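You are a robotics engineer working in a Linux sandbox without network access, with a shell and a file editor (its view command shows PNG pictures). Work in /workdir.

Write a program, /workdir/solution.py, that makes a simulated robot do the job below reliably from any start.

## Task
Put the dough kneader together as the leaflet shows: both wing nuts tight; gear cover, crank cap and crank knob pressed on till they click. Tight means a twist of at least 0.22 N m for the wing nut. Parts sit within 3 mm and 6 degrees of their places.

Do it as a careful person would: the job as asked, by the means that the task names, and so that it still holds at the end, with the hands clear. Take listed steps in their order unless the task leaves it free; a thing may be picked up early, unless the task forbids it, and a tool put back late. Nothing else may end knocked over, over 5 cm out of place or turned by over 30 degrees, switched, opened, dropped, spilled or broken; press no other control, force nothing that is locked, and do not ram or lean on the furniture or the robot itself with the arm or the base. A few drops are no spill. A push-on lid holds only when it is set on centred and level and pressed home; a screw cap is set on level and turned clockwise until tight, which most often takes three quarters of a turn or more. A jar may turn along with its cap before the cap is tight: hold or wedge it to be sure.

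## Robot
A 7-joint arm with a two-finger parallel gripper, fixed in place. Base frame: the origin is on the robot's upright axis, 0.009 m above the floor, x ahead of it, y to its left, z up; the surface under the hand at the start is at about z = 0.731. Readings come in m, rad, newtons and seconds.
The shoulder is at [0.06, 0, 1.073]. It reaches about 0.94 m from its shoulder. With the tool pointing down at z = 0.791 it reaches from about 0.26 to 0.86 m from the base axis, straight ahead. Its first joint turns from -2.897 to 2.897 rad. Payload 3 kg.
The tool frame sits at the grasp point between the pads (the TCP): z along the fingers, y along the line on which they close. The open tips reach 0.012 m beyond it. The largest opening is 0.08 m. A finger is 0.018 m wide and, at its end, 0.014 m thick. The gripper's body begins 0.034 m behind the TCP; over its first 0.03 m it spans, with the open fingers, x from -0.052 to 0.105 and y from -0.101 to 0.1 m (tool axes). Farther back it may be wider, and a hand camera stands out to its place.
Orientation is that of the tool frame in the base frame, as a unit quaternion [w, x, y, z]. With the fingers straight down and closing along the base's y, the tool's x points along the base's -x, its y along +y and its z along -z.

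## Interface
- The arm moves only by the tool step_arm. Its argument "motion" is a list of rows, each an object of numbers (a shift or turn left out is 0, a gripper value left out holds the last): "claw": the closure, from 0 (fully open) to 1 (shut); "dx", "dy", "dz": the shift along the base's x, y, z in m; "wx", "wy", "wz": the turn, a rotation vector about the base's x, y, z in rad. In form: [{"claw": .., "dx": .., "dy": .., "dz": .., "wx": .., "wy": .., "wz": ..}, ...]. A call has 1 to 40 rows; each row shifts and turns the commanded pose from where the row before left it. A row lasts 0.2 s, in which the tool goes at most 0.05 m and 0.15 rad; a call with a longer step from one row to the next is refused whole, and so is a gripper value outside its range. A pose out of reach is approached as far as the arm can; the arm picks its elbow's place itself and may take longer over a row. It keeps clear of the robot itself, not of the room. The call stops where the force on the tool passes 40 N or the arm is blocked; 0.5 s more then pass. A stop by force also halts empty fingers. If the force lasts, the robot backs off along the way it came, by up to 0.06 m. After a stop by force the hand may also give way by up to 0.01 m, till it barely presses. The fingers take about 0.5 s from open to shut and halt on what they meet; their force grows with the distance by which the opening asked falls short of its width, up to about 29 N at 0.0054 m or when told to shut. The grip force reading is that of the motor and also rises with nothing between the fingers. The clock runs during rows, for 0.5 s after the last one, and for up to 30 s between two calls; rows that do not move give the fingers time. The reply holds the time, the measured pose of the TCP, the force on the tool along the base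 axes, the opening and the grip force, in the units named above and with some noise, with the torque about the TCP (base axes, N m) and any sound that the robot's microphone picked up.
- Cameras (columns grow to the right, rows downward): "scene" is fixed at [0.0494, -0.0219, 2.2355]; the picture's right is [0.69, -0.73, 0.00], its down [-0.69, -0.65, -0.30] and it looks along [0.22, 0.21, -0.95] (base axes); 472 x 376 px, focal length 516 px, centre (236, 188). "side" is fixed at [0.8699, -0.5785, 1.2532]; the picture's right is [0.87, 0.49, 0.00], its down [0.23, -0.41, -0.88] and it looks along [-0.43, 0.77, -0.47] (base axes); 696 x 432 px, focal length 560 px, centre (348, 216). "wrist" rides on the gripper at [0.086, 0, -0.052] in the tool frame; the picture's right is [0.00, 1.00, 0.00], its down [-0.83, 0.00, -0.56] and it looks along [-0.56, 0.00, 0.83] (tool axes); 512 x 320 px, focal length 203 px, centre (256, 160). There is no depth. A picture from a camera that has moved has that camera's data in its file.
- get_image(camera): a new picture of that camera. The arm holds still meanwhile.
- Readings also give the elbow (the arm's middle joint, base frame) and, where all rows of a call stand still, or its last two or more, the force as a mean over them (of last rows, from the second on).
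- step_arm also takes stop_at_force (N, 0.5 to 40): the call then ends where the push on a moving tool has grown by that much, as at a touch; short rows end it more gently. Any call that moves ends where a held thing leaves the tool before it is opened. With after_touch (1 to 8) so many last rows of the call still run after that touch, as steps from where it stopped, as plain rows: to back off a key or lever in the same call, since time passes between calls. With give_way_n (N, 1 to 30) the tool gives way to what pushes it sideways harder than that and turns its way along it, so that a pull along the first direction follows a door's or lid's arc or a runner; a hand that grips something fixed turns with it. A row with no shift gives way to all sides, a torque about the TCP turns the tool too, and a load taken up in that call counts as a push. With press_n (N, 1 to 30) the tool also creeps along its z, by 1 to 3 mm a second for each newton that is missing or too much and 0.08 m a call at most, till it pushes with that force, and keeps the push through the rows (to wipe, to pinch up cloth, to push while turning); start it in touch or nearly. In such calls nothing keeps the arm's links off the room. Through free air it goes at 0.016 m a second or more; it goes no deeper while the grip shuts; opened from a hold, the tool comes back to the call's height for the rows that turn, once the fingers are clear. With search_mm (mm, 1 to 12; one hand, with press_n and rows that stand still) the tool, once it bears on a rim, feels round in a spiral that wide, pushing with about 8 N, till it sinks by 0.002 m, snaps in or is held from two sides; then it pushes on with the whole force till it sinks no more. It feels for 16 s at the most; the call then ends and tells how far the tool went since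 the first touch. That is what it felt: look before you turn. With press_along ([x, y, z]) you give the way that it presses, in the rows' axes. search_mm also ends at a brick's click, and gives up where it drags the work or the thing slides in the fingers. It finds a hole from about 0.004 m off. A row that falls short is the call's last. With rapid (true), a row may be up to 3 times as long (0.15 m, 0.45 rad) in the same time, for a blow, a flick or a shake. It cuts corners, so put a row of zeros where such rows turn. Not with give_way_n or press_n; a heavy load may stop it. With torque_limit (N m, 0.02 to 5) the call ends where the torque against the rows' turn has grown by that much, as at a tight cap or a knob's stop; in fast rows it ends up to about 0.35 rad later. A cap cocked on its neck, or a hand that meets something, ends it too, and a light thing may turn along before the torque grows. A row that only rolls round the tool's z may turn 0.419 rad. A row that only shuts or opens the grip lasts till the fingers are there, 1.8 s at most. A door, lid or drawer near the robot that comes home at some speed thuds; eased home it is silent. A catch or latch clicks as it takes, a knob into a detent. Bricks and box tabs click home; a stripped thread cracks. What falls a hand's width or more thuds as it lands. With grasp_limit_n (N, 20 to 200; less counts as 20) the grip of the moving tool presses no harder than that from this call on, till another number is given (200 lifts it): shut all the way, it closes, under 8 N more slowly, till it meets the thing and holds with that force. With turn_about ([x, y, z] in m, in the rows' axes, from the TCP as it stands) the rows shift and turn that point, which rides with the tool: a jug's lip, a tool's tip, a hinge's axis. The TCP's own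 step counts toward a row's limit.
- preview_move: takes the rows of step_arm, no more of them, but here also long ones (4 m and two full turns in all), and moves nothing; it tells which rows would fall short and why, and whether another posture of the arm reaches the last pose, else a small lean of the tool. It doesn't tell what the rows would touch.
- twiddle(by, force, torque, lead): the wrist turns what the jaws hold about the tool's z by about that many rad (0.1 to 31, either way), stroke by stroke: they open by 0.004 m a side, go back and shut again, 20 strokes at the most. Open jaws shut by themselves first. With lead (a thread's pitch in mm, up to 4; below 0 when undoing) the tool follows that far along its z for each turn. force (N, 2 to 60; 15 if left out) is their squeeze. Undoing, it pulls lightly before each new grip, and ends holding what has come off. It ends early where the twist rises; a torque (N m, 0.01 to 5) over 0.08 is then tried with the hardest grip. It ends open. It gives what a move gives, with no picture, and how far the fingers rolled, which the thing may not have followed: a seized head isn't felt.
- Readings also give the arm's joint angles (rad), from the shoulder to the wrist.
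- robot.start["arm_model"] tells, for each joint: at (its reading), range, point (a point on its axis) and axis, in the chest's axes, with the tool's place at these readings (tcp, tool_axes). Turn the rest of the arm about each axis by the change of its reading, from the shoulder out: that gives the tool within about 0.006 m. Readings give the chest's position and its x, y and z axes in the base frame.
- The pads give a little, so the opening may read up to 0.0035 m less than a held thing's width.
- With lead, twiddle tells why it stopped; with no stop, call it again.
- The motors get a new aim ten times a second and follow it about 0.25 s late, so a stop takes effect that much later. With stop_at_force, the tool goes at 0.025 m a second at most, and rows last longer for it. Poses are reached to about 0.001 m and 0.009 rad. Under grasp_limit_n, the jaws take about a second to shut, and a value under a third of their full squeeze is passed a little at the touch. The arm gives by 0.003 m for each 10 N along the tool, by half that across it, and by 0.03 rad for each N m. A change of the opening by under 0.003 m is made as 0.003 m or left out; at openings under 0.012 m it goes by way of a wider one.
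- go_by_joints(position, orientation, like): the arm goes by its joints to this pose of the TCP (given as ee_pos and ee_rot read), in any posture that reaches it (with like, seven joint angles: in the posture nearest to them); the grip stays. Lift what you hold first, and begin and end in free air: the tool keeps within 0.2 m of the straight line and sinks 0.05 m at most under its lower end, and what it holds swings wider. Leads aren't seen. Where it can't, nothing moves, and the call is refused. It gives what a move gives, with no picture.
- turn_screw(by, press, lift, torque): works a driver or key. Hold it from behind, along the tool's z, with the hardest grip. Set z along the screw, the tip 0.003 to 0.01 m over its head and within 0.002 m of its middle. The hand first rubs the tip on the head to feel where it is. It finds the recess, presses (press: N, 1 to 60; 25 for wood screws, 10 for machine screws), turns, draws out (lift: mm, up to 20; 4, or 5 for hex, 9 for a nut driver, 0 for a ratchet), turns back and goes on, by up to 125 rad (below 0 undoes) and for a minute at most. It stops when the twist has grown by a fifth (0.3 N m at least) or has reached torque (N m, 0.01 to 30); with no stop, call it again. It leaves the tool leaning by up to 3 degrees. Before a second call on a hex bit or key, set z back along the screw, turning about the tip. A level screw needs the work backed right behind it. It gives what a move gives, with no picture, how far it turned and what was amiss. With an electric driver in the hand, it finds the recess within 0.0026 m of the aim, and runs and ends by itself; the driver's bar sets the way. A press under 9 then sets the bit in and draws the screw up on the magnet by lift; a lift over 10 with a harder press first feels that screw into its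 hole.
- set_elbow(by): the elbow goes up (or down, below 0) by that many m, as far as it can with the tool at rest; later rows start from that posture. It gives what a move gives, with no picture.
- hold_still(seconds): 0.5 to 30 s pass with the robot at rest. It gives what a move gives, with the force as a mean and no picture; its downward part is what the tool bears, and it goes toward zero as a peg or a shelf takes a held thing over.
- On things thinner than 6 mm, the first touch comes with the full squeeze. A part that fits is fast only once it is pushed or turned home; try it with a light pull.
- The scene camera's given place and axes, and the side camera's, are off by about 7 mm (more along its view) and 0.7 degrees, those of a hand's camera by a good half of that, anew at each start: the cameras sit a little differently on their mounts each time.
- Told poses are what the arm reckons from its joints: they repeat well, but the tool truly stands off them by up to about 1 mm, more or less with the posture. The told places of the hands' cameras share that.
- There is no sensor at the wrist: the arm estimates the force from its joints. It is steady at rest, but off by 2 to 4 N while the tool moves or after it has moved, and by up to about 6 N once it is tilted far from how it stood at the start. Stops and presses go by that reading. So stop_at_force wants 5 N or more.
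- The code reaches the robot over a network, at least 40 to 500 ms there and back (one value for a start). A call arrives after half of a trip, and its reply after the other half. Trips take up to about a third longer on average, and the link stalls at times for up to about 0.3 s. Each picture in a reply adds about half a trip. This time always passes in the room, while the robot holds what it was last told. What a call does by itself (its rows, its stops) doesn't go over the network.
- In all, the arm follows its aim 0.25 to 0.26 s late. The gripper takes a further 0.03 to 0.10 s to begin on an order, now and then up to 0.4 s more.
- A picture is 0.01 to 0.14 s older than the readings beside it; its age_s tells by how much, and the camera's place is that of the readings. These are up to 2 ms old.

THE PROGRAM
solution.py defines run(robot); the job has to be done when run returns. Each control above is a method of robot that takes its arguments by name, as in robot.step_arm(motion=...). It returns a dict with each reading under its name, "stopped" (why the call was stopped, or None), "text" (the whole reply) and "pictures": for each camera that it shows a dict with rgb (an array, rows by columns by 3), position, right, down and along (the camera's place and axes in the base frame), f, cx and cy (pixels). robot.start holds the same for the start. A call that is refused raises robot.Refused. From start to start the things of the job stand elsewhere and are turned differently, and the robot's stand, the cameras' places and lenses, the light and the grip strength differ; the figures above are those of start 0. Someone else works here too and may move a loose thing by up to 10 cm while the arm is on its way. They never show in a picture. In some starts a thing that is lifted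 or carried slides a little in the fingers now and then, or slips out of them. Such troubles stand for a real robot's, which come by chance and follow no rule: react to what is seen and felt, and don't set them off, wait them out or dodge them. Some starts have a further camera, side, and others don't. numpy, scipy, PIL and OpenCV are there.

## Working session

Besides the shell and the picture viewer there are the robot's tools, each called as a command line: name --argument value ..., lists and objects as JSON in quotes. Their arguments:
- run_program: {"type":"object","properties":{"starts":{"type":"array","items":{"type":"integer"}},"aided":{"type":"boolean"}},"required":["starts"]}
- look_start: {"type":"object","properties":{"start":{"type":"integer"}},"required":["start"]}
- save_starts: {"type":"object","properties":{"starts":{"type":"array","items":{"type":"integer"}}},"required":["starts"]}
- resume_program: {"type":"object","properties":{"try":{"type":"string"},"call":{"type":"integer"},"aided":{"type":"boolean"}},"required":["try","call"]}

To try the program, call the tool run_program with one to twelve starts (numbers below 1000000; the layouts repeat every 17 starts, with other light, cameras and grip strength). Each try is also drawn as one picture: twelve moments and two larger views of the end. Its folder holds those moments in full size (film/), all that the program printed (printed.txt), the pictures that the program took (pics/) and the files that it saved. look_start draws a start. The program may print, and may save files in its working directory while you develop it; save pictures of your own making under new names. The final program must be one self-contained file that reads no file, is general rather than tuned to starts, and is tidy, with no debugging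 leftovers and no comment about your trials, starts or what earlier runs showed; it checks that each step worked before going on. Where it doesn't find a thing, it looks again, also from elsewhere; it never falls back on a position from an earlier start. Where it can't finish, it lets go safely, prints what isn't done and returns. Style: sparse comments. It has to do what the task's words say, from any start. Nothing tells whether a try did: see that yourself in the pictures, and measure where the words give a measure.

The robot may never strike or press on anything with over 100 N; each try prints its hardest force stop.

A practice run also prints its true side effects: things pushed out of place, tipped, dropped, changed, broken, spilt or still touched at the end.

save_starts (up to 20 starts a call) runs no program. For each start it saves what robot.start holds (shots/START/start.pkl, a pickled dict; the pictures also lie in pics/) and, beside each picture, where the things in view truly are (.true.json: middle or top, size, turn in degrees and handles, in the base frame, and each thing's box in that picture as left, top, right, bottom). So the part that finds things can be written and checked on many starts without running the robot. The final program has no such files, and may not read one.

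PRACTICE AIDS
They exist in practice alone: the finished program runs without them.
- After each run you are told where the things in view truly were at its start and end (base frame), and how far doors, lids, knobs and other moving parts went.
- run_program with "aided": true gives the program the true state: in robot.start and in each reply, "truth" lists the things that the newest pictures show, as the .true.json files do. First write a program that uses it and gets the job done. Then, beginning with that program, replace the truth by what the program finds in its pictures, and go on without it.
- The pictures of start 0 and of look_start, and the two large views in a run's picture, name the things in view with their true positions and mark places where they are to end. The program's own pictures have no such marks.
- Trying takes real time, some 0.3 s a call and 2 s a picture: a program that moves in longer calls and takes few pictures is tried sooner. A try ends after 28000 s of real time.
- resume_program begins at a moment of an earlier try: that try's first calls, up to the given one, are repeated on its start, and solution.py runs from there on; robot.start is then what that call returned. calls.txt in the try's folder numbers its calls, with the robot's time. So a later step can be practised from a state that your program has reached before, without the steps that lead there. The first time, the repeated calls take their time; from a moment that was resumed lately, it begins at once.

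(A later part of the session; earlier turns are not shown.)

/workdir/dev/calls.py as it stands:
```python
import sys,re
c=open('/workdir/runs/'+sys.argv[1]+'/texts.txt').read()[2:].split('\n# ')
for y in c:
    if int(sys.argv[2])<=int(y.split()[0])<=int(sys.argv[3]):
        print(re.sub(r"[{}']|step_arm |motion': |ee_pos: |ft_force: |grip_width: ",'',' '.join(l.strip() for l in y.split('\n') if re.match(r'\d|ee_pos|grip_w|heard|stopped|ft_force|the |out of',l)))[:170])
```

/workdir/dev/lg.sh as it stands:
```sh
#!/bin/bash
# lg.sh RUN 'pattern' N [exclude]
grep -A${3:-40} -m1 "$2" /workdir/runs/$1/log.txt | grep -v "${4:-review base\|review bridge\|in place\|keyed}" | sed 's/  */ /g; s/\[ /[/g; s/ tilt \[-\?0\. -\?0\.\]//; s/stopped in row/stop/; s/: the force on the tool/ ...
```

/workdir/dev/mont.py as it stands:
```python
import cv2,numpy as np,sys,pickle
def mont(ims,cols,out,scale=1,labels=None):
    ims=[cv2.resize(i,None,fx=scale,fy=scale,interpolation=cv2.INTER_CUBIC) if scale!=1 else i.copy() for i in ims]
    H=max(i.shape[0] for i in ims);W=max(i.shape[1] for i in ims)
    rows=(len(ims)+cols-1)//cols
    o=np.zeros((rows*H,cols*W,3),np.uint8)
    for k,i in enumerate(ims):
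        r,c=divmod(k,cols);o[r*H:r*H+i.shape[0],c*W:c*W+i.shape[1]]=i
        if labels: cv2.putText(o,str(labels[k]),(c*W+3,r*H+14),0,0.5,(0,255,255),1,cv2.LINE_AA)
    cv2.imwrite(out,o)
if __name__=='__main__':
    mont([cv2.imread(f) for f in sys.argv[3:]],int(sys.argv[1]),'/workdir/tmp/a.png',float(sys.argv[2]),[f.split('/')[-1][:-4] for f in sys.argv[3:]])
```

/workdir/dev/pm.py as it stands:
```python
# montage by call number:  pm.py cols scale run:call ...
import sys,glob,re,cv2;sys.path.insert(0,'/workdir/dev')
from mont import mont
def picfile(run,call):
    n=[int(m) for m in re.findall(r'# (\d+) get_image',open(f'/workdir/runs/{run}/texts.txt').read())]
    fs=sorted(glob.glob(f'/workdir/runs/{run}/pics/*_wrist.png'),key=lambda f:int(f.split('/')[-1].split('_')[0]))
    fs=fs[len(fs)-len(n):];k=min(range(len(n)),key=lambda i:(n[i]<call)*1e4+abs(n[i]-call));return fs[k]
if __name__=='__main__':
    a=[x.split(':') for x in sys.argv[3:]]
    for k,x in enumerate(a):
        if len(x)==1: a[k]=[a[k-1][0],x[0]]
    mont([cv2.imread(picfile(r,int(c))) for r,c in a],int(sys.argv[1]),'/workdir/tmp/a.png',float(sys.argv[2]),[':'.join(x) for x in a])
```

```bash
cd /workdir && python3 dev/calls.py 025_start13 72 112 | cut -c1-120; python3 dev/pm.py 3 1.0 025_start13:79 81 83 86 93 95
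```

```text
72 get_image camera: wrist
73 18, rapid: True [0.4893, 0.341, 0.8176] [0.5, -1.5, 0.2] 0.08
74 get_image camera: wrist
75 19, rapid: True [0.4901, 0.3411, 0.8079] [0.1, -0.5, 0.3] 0.08
76 get_image camera: wrist
77 set_elbow by: 0.3 [0.4901, 0.341, 0.8079] [-0.1, -0.4, 0.1] 0.08 out of reach, approached as far as the arm can: row 
78 27, rapid: True [0.4821, 0.3393, 0.7762] [0.2, -1.0, 1.7] 0.0499
79 get_image camera: wrist
80 9, stop_at_force: 12 [0.4841, 0.3434, 0.7517] [-0.7, -1.3, -0.2] 0.0499
81 1 [0.4849, 0.3443, 0.755] [-2.4, 1.2, 5.4] 0.0235
82 1 [0.4847, 0.3442, 0.7551] [-1.1, -0.3, -1.2] 0.0505
83 4 [0.4824, 0.3395, 0.776] [-1.2, -0.7, 0.3] 0.0505
84 11, rapid: True [0.4897, 0.3408, 0.8686] [-1.1, -0.7, 1.1] 0.08
85 get_image camera: wrist
86 19, rapid: True [0.4894, 0.3408, 0.809] [-0.3, -0.3, 1.5] 0.08
87 get_image camera: wrist
88 20, rapid: True [0.4898, 0.3411, 0.8089] [0.0, 0.1, 1.6] 0.08
89 get_image camera: wrist
90 16, rapid: True [0.4811, 0.3375, 0.7759] [-0.8, 0.3, 0.4] 0.0499
91 get_image camera: wrist
92 9, stop_at_force: 12 [0.4835, 0.3414, 0.7518] [-0.2, 0.2, 1.2] 0.0499
93 4, stop_at_force: 12 [0.4825, 0.3406, 0.7516] [0.3, 0.5, 1.0] 0.0499
94 1 [0.4832, 0.3416, 0.7552] [-1.9, 1.2, 6.2] 0.0232
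95 1 [0.4831, 0.3414, 0.7552] [-1.0, -0.2, 0.6] 0.0496
96 4 [0.481, 0.338, 0.7758] [-0.2, 0.7, -0.5] 0.0496
97 16, rapid: True [0.4881, 0.3393, 0.8093] [0.9, -0.6, 1.1] 0.0795
98 get_image camera: wrist
99 19, rapid: True [0.4886, 0.3395, 0.8091] [-0.3, 0.1, 1.2] 0.0795
100 get_image camera: wrist
101 16, rapid: True [0.4888, 0.3397, 0.8687] [0.5, -0.5, 1.1] 0.0795
102 get_image camera: wrist
103 18, rapid: True [0.6955, 0.48, 0.8315] [-0.2, 0.2, 1.2] 0.0795
104 get_image camera: wrist
105 11, rapid: True [0.6956, 0.48, 0.8312] [-0.5, -0.5, 1.5] 0.0795
106 get_image camera: wrist
107 11, rapid: True [0.6959, 0.4793, 0.8306] [-0.9, 0.9, -0.2] 0.0795
108 get_image camera: wrist
109 14, rapid: True [0.7488, 0.5313, 0.8116] [-0.9, -0.1, -0.7] 0.0209
110 get_image camera: wrist
111 9, stop_at_force: 12 [0.7632, 0.5343, 0.7931] [-0.7, -0.1, -1.2] 0.0209
112 4, stop_at_force: 12 [0.7641, 0.5338, 0.7938] [-0.7, 0.8, -0.6] 0.0209
```

View /workdir/tmp/a.png

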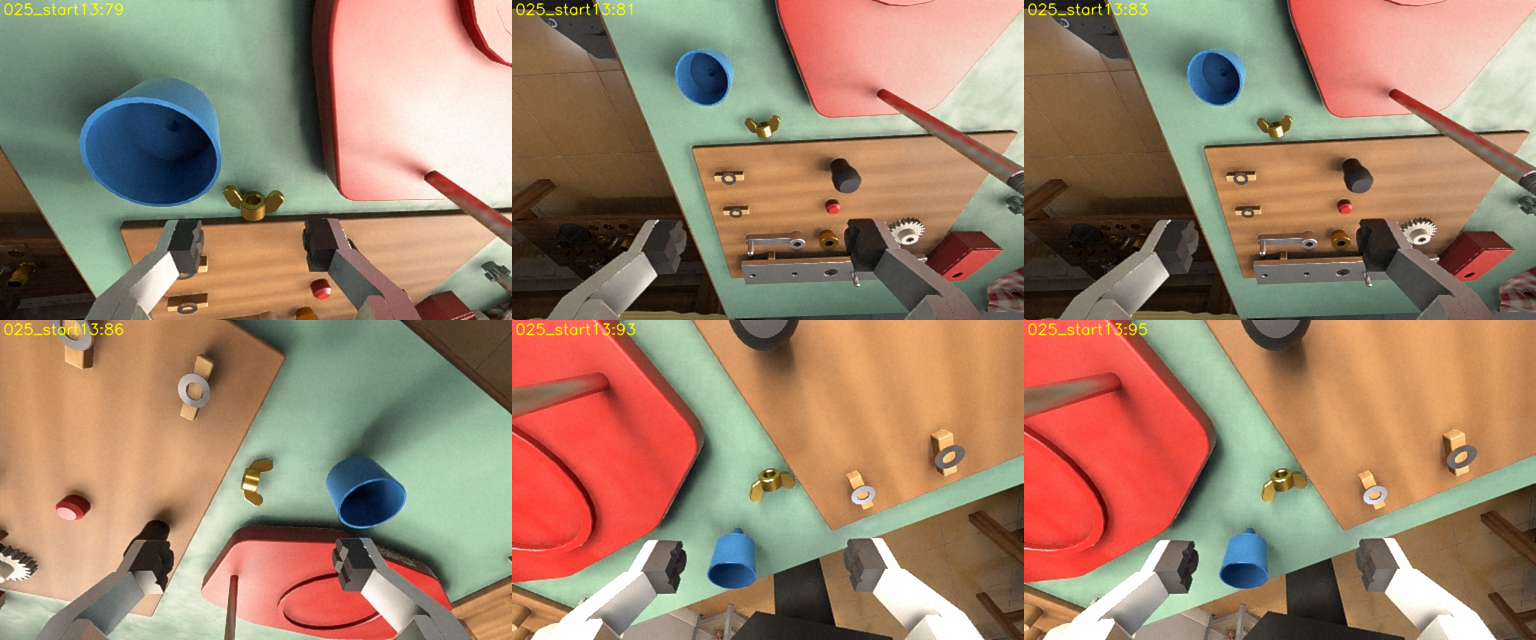

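```bash
cd /workdir && cat runs/025_start*/texts.txt | grep '^stopped' | sed 's/[0-9.]\+/N/g' | sort | uniq -c; W=150 dev/lg.sh 025_start14 'STEP 10' 75 'review base\|review bridge\|keyed\|track\|rub'
```

```text
    225 stopped in row N: the force on the tool changed by as much as was asked; the commanded pose now lies on the row's line, as far along as the tool got
      1 stopped in row N: the force on the tool passed its limit at N N (the readings are from after the stop); the commanded pose is now the measured one
     12 stopped in row N: the held thing left the tool; the commanded pose is now the measured one
     30 stopped in row N: the torque grew by the amount asked; the commanded pose is now the measured one
STEP 10 bush None
 review shaft [0.7 1.04 33.33] yaw 77.1 tilt [-0.9 0.1] 0.47
 closeup bush [-0.07 0.2 -0.58] yaw -8.0 1.01
 grasp bush -0.9 [-0. 0. -21.] yaw -106.5 cost 0.0 roll 1.41 lean 0 w 26 True
 in place bush [-0.06 0.1 -0.11] yaw -0.0 1.07
 closed 0.0249 [-0.8 -0.7 1.2] [-0.09 0.31 -0.18] yaw 0.1
 in place bridge [0.23 0.26 0.21] yaw -0.0 1.06
 settled [2.2 3.05 37.38] yaw 0.1 tilt [0. -0.4] [3.05 2.32 0. ]
 lower 0 [2.67 3.98 35.28] yaw 0.1 tilt [-0.2 0.1] [-0.8 -1. 2.5] stop 5 
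 lower 1 [2.98 3.04 7.88] yaw -0.0 tilt [0.1 0. ] [-0.3 -0.4 2.2] stop 13
 lower 2 [2.69 3.24 7.78] yaw -0.0 tilt [0. 0.1] [-1.9 -2.3 3.1] stop 4 
 lower 3 [2.27 3.74 7.28] yaw 0.1 tilt [0.3 0.1] [-0.8 -1.6 1.6] stop 3 
 lower 4 [2.58 2.2 7.87] yaw 0.1 tilt [0. 0.4] [-1. -2. 3.6] stop 4 
 lower 5 [3.3 4.08 7.77] yaw 0.1 tilt [0.2 0.1] [0. -1.4 1.9] stop 4 
 lower 6 [1.65 2.83 7.64] yaw 0.1 tilt [0.2 0.2] [0.1 -1.3 3.5] stop 3 
 lower 7 [3.49 2.91 7.94] yaw -0.0 tilt [0.2 0.2] [-1.2 -1.2 3. ] stop 4 
 lower 8 [1.83 4.04 7.58] yaw -0.0 tilt [0.3 0.2] [-1.2 -1.7 2.5] stop 4 
TROUBLE the bush does not go in 
 review shaft [-0.52 0.69 30.22] yaw 100.3 0.78
 in place bridge [0.46 -0.17 0.23] yaw -0.1 1.08
 settled [0.54 1.42 38.04] yaw -0.0 tilt [0.1 0.2] [0.68 1.06 0. ]
 lower 0 [-0.15 0.51 8.24] yaw -0.0 tilt [0.1 0.2] [0.9 -1.4 2.9] stop 15
 lower 1 [0.43 -0.35 1.93] yaw 0.1 tilt [0.2 -0.1] [0. 0. 2.5] stop 5 
 lower 2 [-0.11 0.2 1.83] yaw -0.0 tilt [-0.2 0. ] [-0.5 -1.1 3.5] stop 5 
 lower 3 [0.69 -0.6 2.1 ] yaw -0.0 tilt [-0.4 -0.2] [-0.3 -0.5 2.6] stop 5 
 lower 4 [0.41 0.25 1.99] yaw -0.0 tilt [-0.4 -0.1] [-0.6 -0.4 3.7] stop 5 
 lower 5 [0.02 -0.72 2.32] yaw -0.0 tilt [-0.4 -0.4] [-0.8 -0.2 3.8] stop 6 
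 lower 6 [1.18 -0.61 2.32] yaw 0.2 tilt [-0.4 -0.3] [-2.2 -1. 2.2] stop 5 
 lower 7 [0.04 0.13 2.3 ] yaw -0.3 tilt [-0.5 -0.4] [-0.6 -0.3 3.2] stop 5 
 lower 8 [0.01 -0.91 2.2 ] yaw 0.2 tilt [-0.5 -0.4] [-1.1 -0.3 4.4] stop 5 
TROUBLE the bush does not go in 
 review shaft [-0.69 0.59 30.03] yaw 98.8 0.83
 in place bridge [-0.58 0.07 0.21] yaw -0.1 1.10
 settled [-0.79 0.65 37.81] yaw -0.0 tilt [-0.2 -0.2] [0.4 0.88 0. ]
 lower 0 [-0.21 0.49 8.11] yaw -0.0 tilt [-0.2 -0.2] [-1.2 -0.9 2.9] stop 15
 lower 1 [-0.08 -0.29 6.81] yaw -0.0 tilt [-0.2 0.1] [-1. -0.5 3.7] stop 5 
 lower 2 [-0.18 -0.19 6.71] yaw -0.0 tilt [0. 0.1] [-0.5 0.4 3.6] stop 5 
 lower 3 [0.28 0.17 5.17] yaw -0.0 tilt [0.1 0.1] [-0.4 0.4 3.5] stop 7 
 lower 4 [-0.04 0.17 5.57] yaw 0.3 tilt [-0.1 0.2] [-2.5 -2. 2.9] stop 4 
```

```bash
cd /workdir && for s in 3 4 5 9 10 11 16; do awk '/^STEP 16/{f=1} f&&/review crank|review pinion|PLACED|press|lower/{print; if(/PLACED/)exit}' runs/025_start$s/log.txt | tail -5 | cut -c1-110; echo; done; python3 dev/pm.py 2 1.5 025_start10:858 860 862 864
```

```text
  lower 0 [0.07 0.22 8.16] yaw 0.2 tilt [ 0.  -0.2] [ 0.   0.  -1.1] stopped in row 12: the force on the tool
  press 8 [-0.16  0.16  0.03] yaw 1.5 tilt [-0.   0.5] [-1.5 -3.5  8.4] 
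  review crank [ 32.34  -0.92 170.14] yaw 0.4 tilt [0.2 5.3] 0.94
  review pinion [ 32.68  -0.54 134.13] yaw 178.4 tilt [0. 0.] 0.73
  PLACED crank [ 0.57  0.39 -2.83] 5.286277806147477 0.9372701779019016

  lower 0 [ 0.03 -0.11  0.64] yaw -0.1 tilt [0.1 0.1] [-1.3  0.8  1. ] stopped in row 14: the force on the too
  press 8 [ 0.28  0.27 -0.45] yaw 0.3 tilt [0.1 0.2] [-3.2 -0.6  6.9] 
  review crank [ 33.96   0.05 170.67] yaw 1.3 tilt [-0.3  5.4] 0.99
  review pinion [ 34.85   0.18 133.86] yaw 179.8 tilt [0. 0.] 0.81
  PLACED crank [ 0.41  0.79 -2.39] 5.426413554471827 0.9947552475387036

  lower 0 [ 0.19 -0.24  0.29] yaw 0.2 tilt [-0. -0.] [-0.2  0.1 -2.3] stopped in row 14: the force on the tool
  press 8 [0.26 0.24 0.08] yaw 1.2 tilt [0.1 0.1] [-3.1 -3.1  8.4] 
  review crank [ 33.33   0.32 170.57] yaw -1.2 tilt [1.3 5. ] 1.01
  review pinion [ 34.6   -0.02 133.6 ] yaw 178.6 tilt [ 0. -0.] 0.73
  PLACED crank [-0.56  0.75 -2.23] 5.130178379583449 1.0076887874268308

  lower 0 [-0.43 -0.05  0.5 ] yaw 0.4 tilt [-0.1  0. ] [-3.1  1.7  3.7] stopped in row 15: the force on the to
  press 8 [-0.45  0.15  0.44] yaw -0.2 tilt [-0.1  0.1] [-3.7  1.1  7.1] 
  review crank [ 34.1    0.11 170.45] yaw 1.0 tilt [-0.7  5.1] 0.93
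  review pinion [ 27.3    1.06 134.68] yaw -179.5 tilt [0.6 7.4] 0.94
  PLACED crank [ 0.45 -0.61 -2.42] 5.1536185003771395 0.9269492773252322

  lower 0 [-0.34 -0.05  0.71] yaw 0.0 tilt [-0.   0.2] [1.1 1.4 1. ] stopped in row 15: the force on the tool
  press 8 [-0.02  0.48 -0.71] yaw -1.7 tilt [0.1 0.3] [0.  0.5 7. ] 
  review crank [ 32.8    0.17 170.42] yaw 1.0 tilt [1.  5.2] 0.98
  review pinion [ 33.44   0.18 134.25] yaw -178.0 tilt [0. 0.] 0.77
  PLACED crank [-0.58 -0.33 -2.5 ] 5.3133691395728455 0.9782216191042484

  lower 0 [-0.06  0.57  0.19] yaw 0.2 tilt [0.  0.1] [-2.2  1.4  4.4] 
  press 8 [-0.02  0.82  0.13] yaw -3.1 tilt [ 0.2 -0.1] [-5.4  0.8  9.5] 
  review crank [ 33.3    0.35 170.05] yaw 0.4 tilt [-0.1  5.2] 0.93
  review pinion [ 25.55   1.98 134.24] yaw 3.3 tilt [1.4 8.6] 0.98
  PLACED crank [-1.9  -0.95 -2.87] 5.181815997644811 0.9258806785710635

  lower 0 [-0.42 -0.11  0.49] yaw -0.0 tilt [0.1 0.2] [-1.2 -0.3  3.1] stopped in row 14: the force on the too
  press 8 [-0.2   0.11  0.33] yaw 2.4 tilt [-0.   0.7] [-0.3  0.2  8.1] 
  review crank [ 32.77  -0.16 170.57] yaw 0.0 tilt [-0.7  5.2] 0.96
  review pinion [ 26.18  -1.76 134.72] yaw -1.1 tilt [-1.5  7.3] 0.84
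  PLACED crank [ 0.46 -1.03 -2.35] 5.236488700776997 0.96423134367764
```

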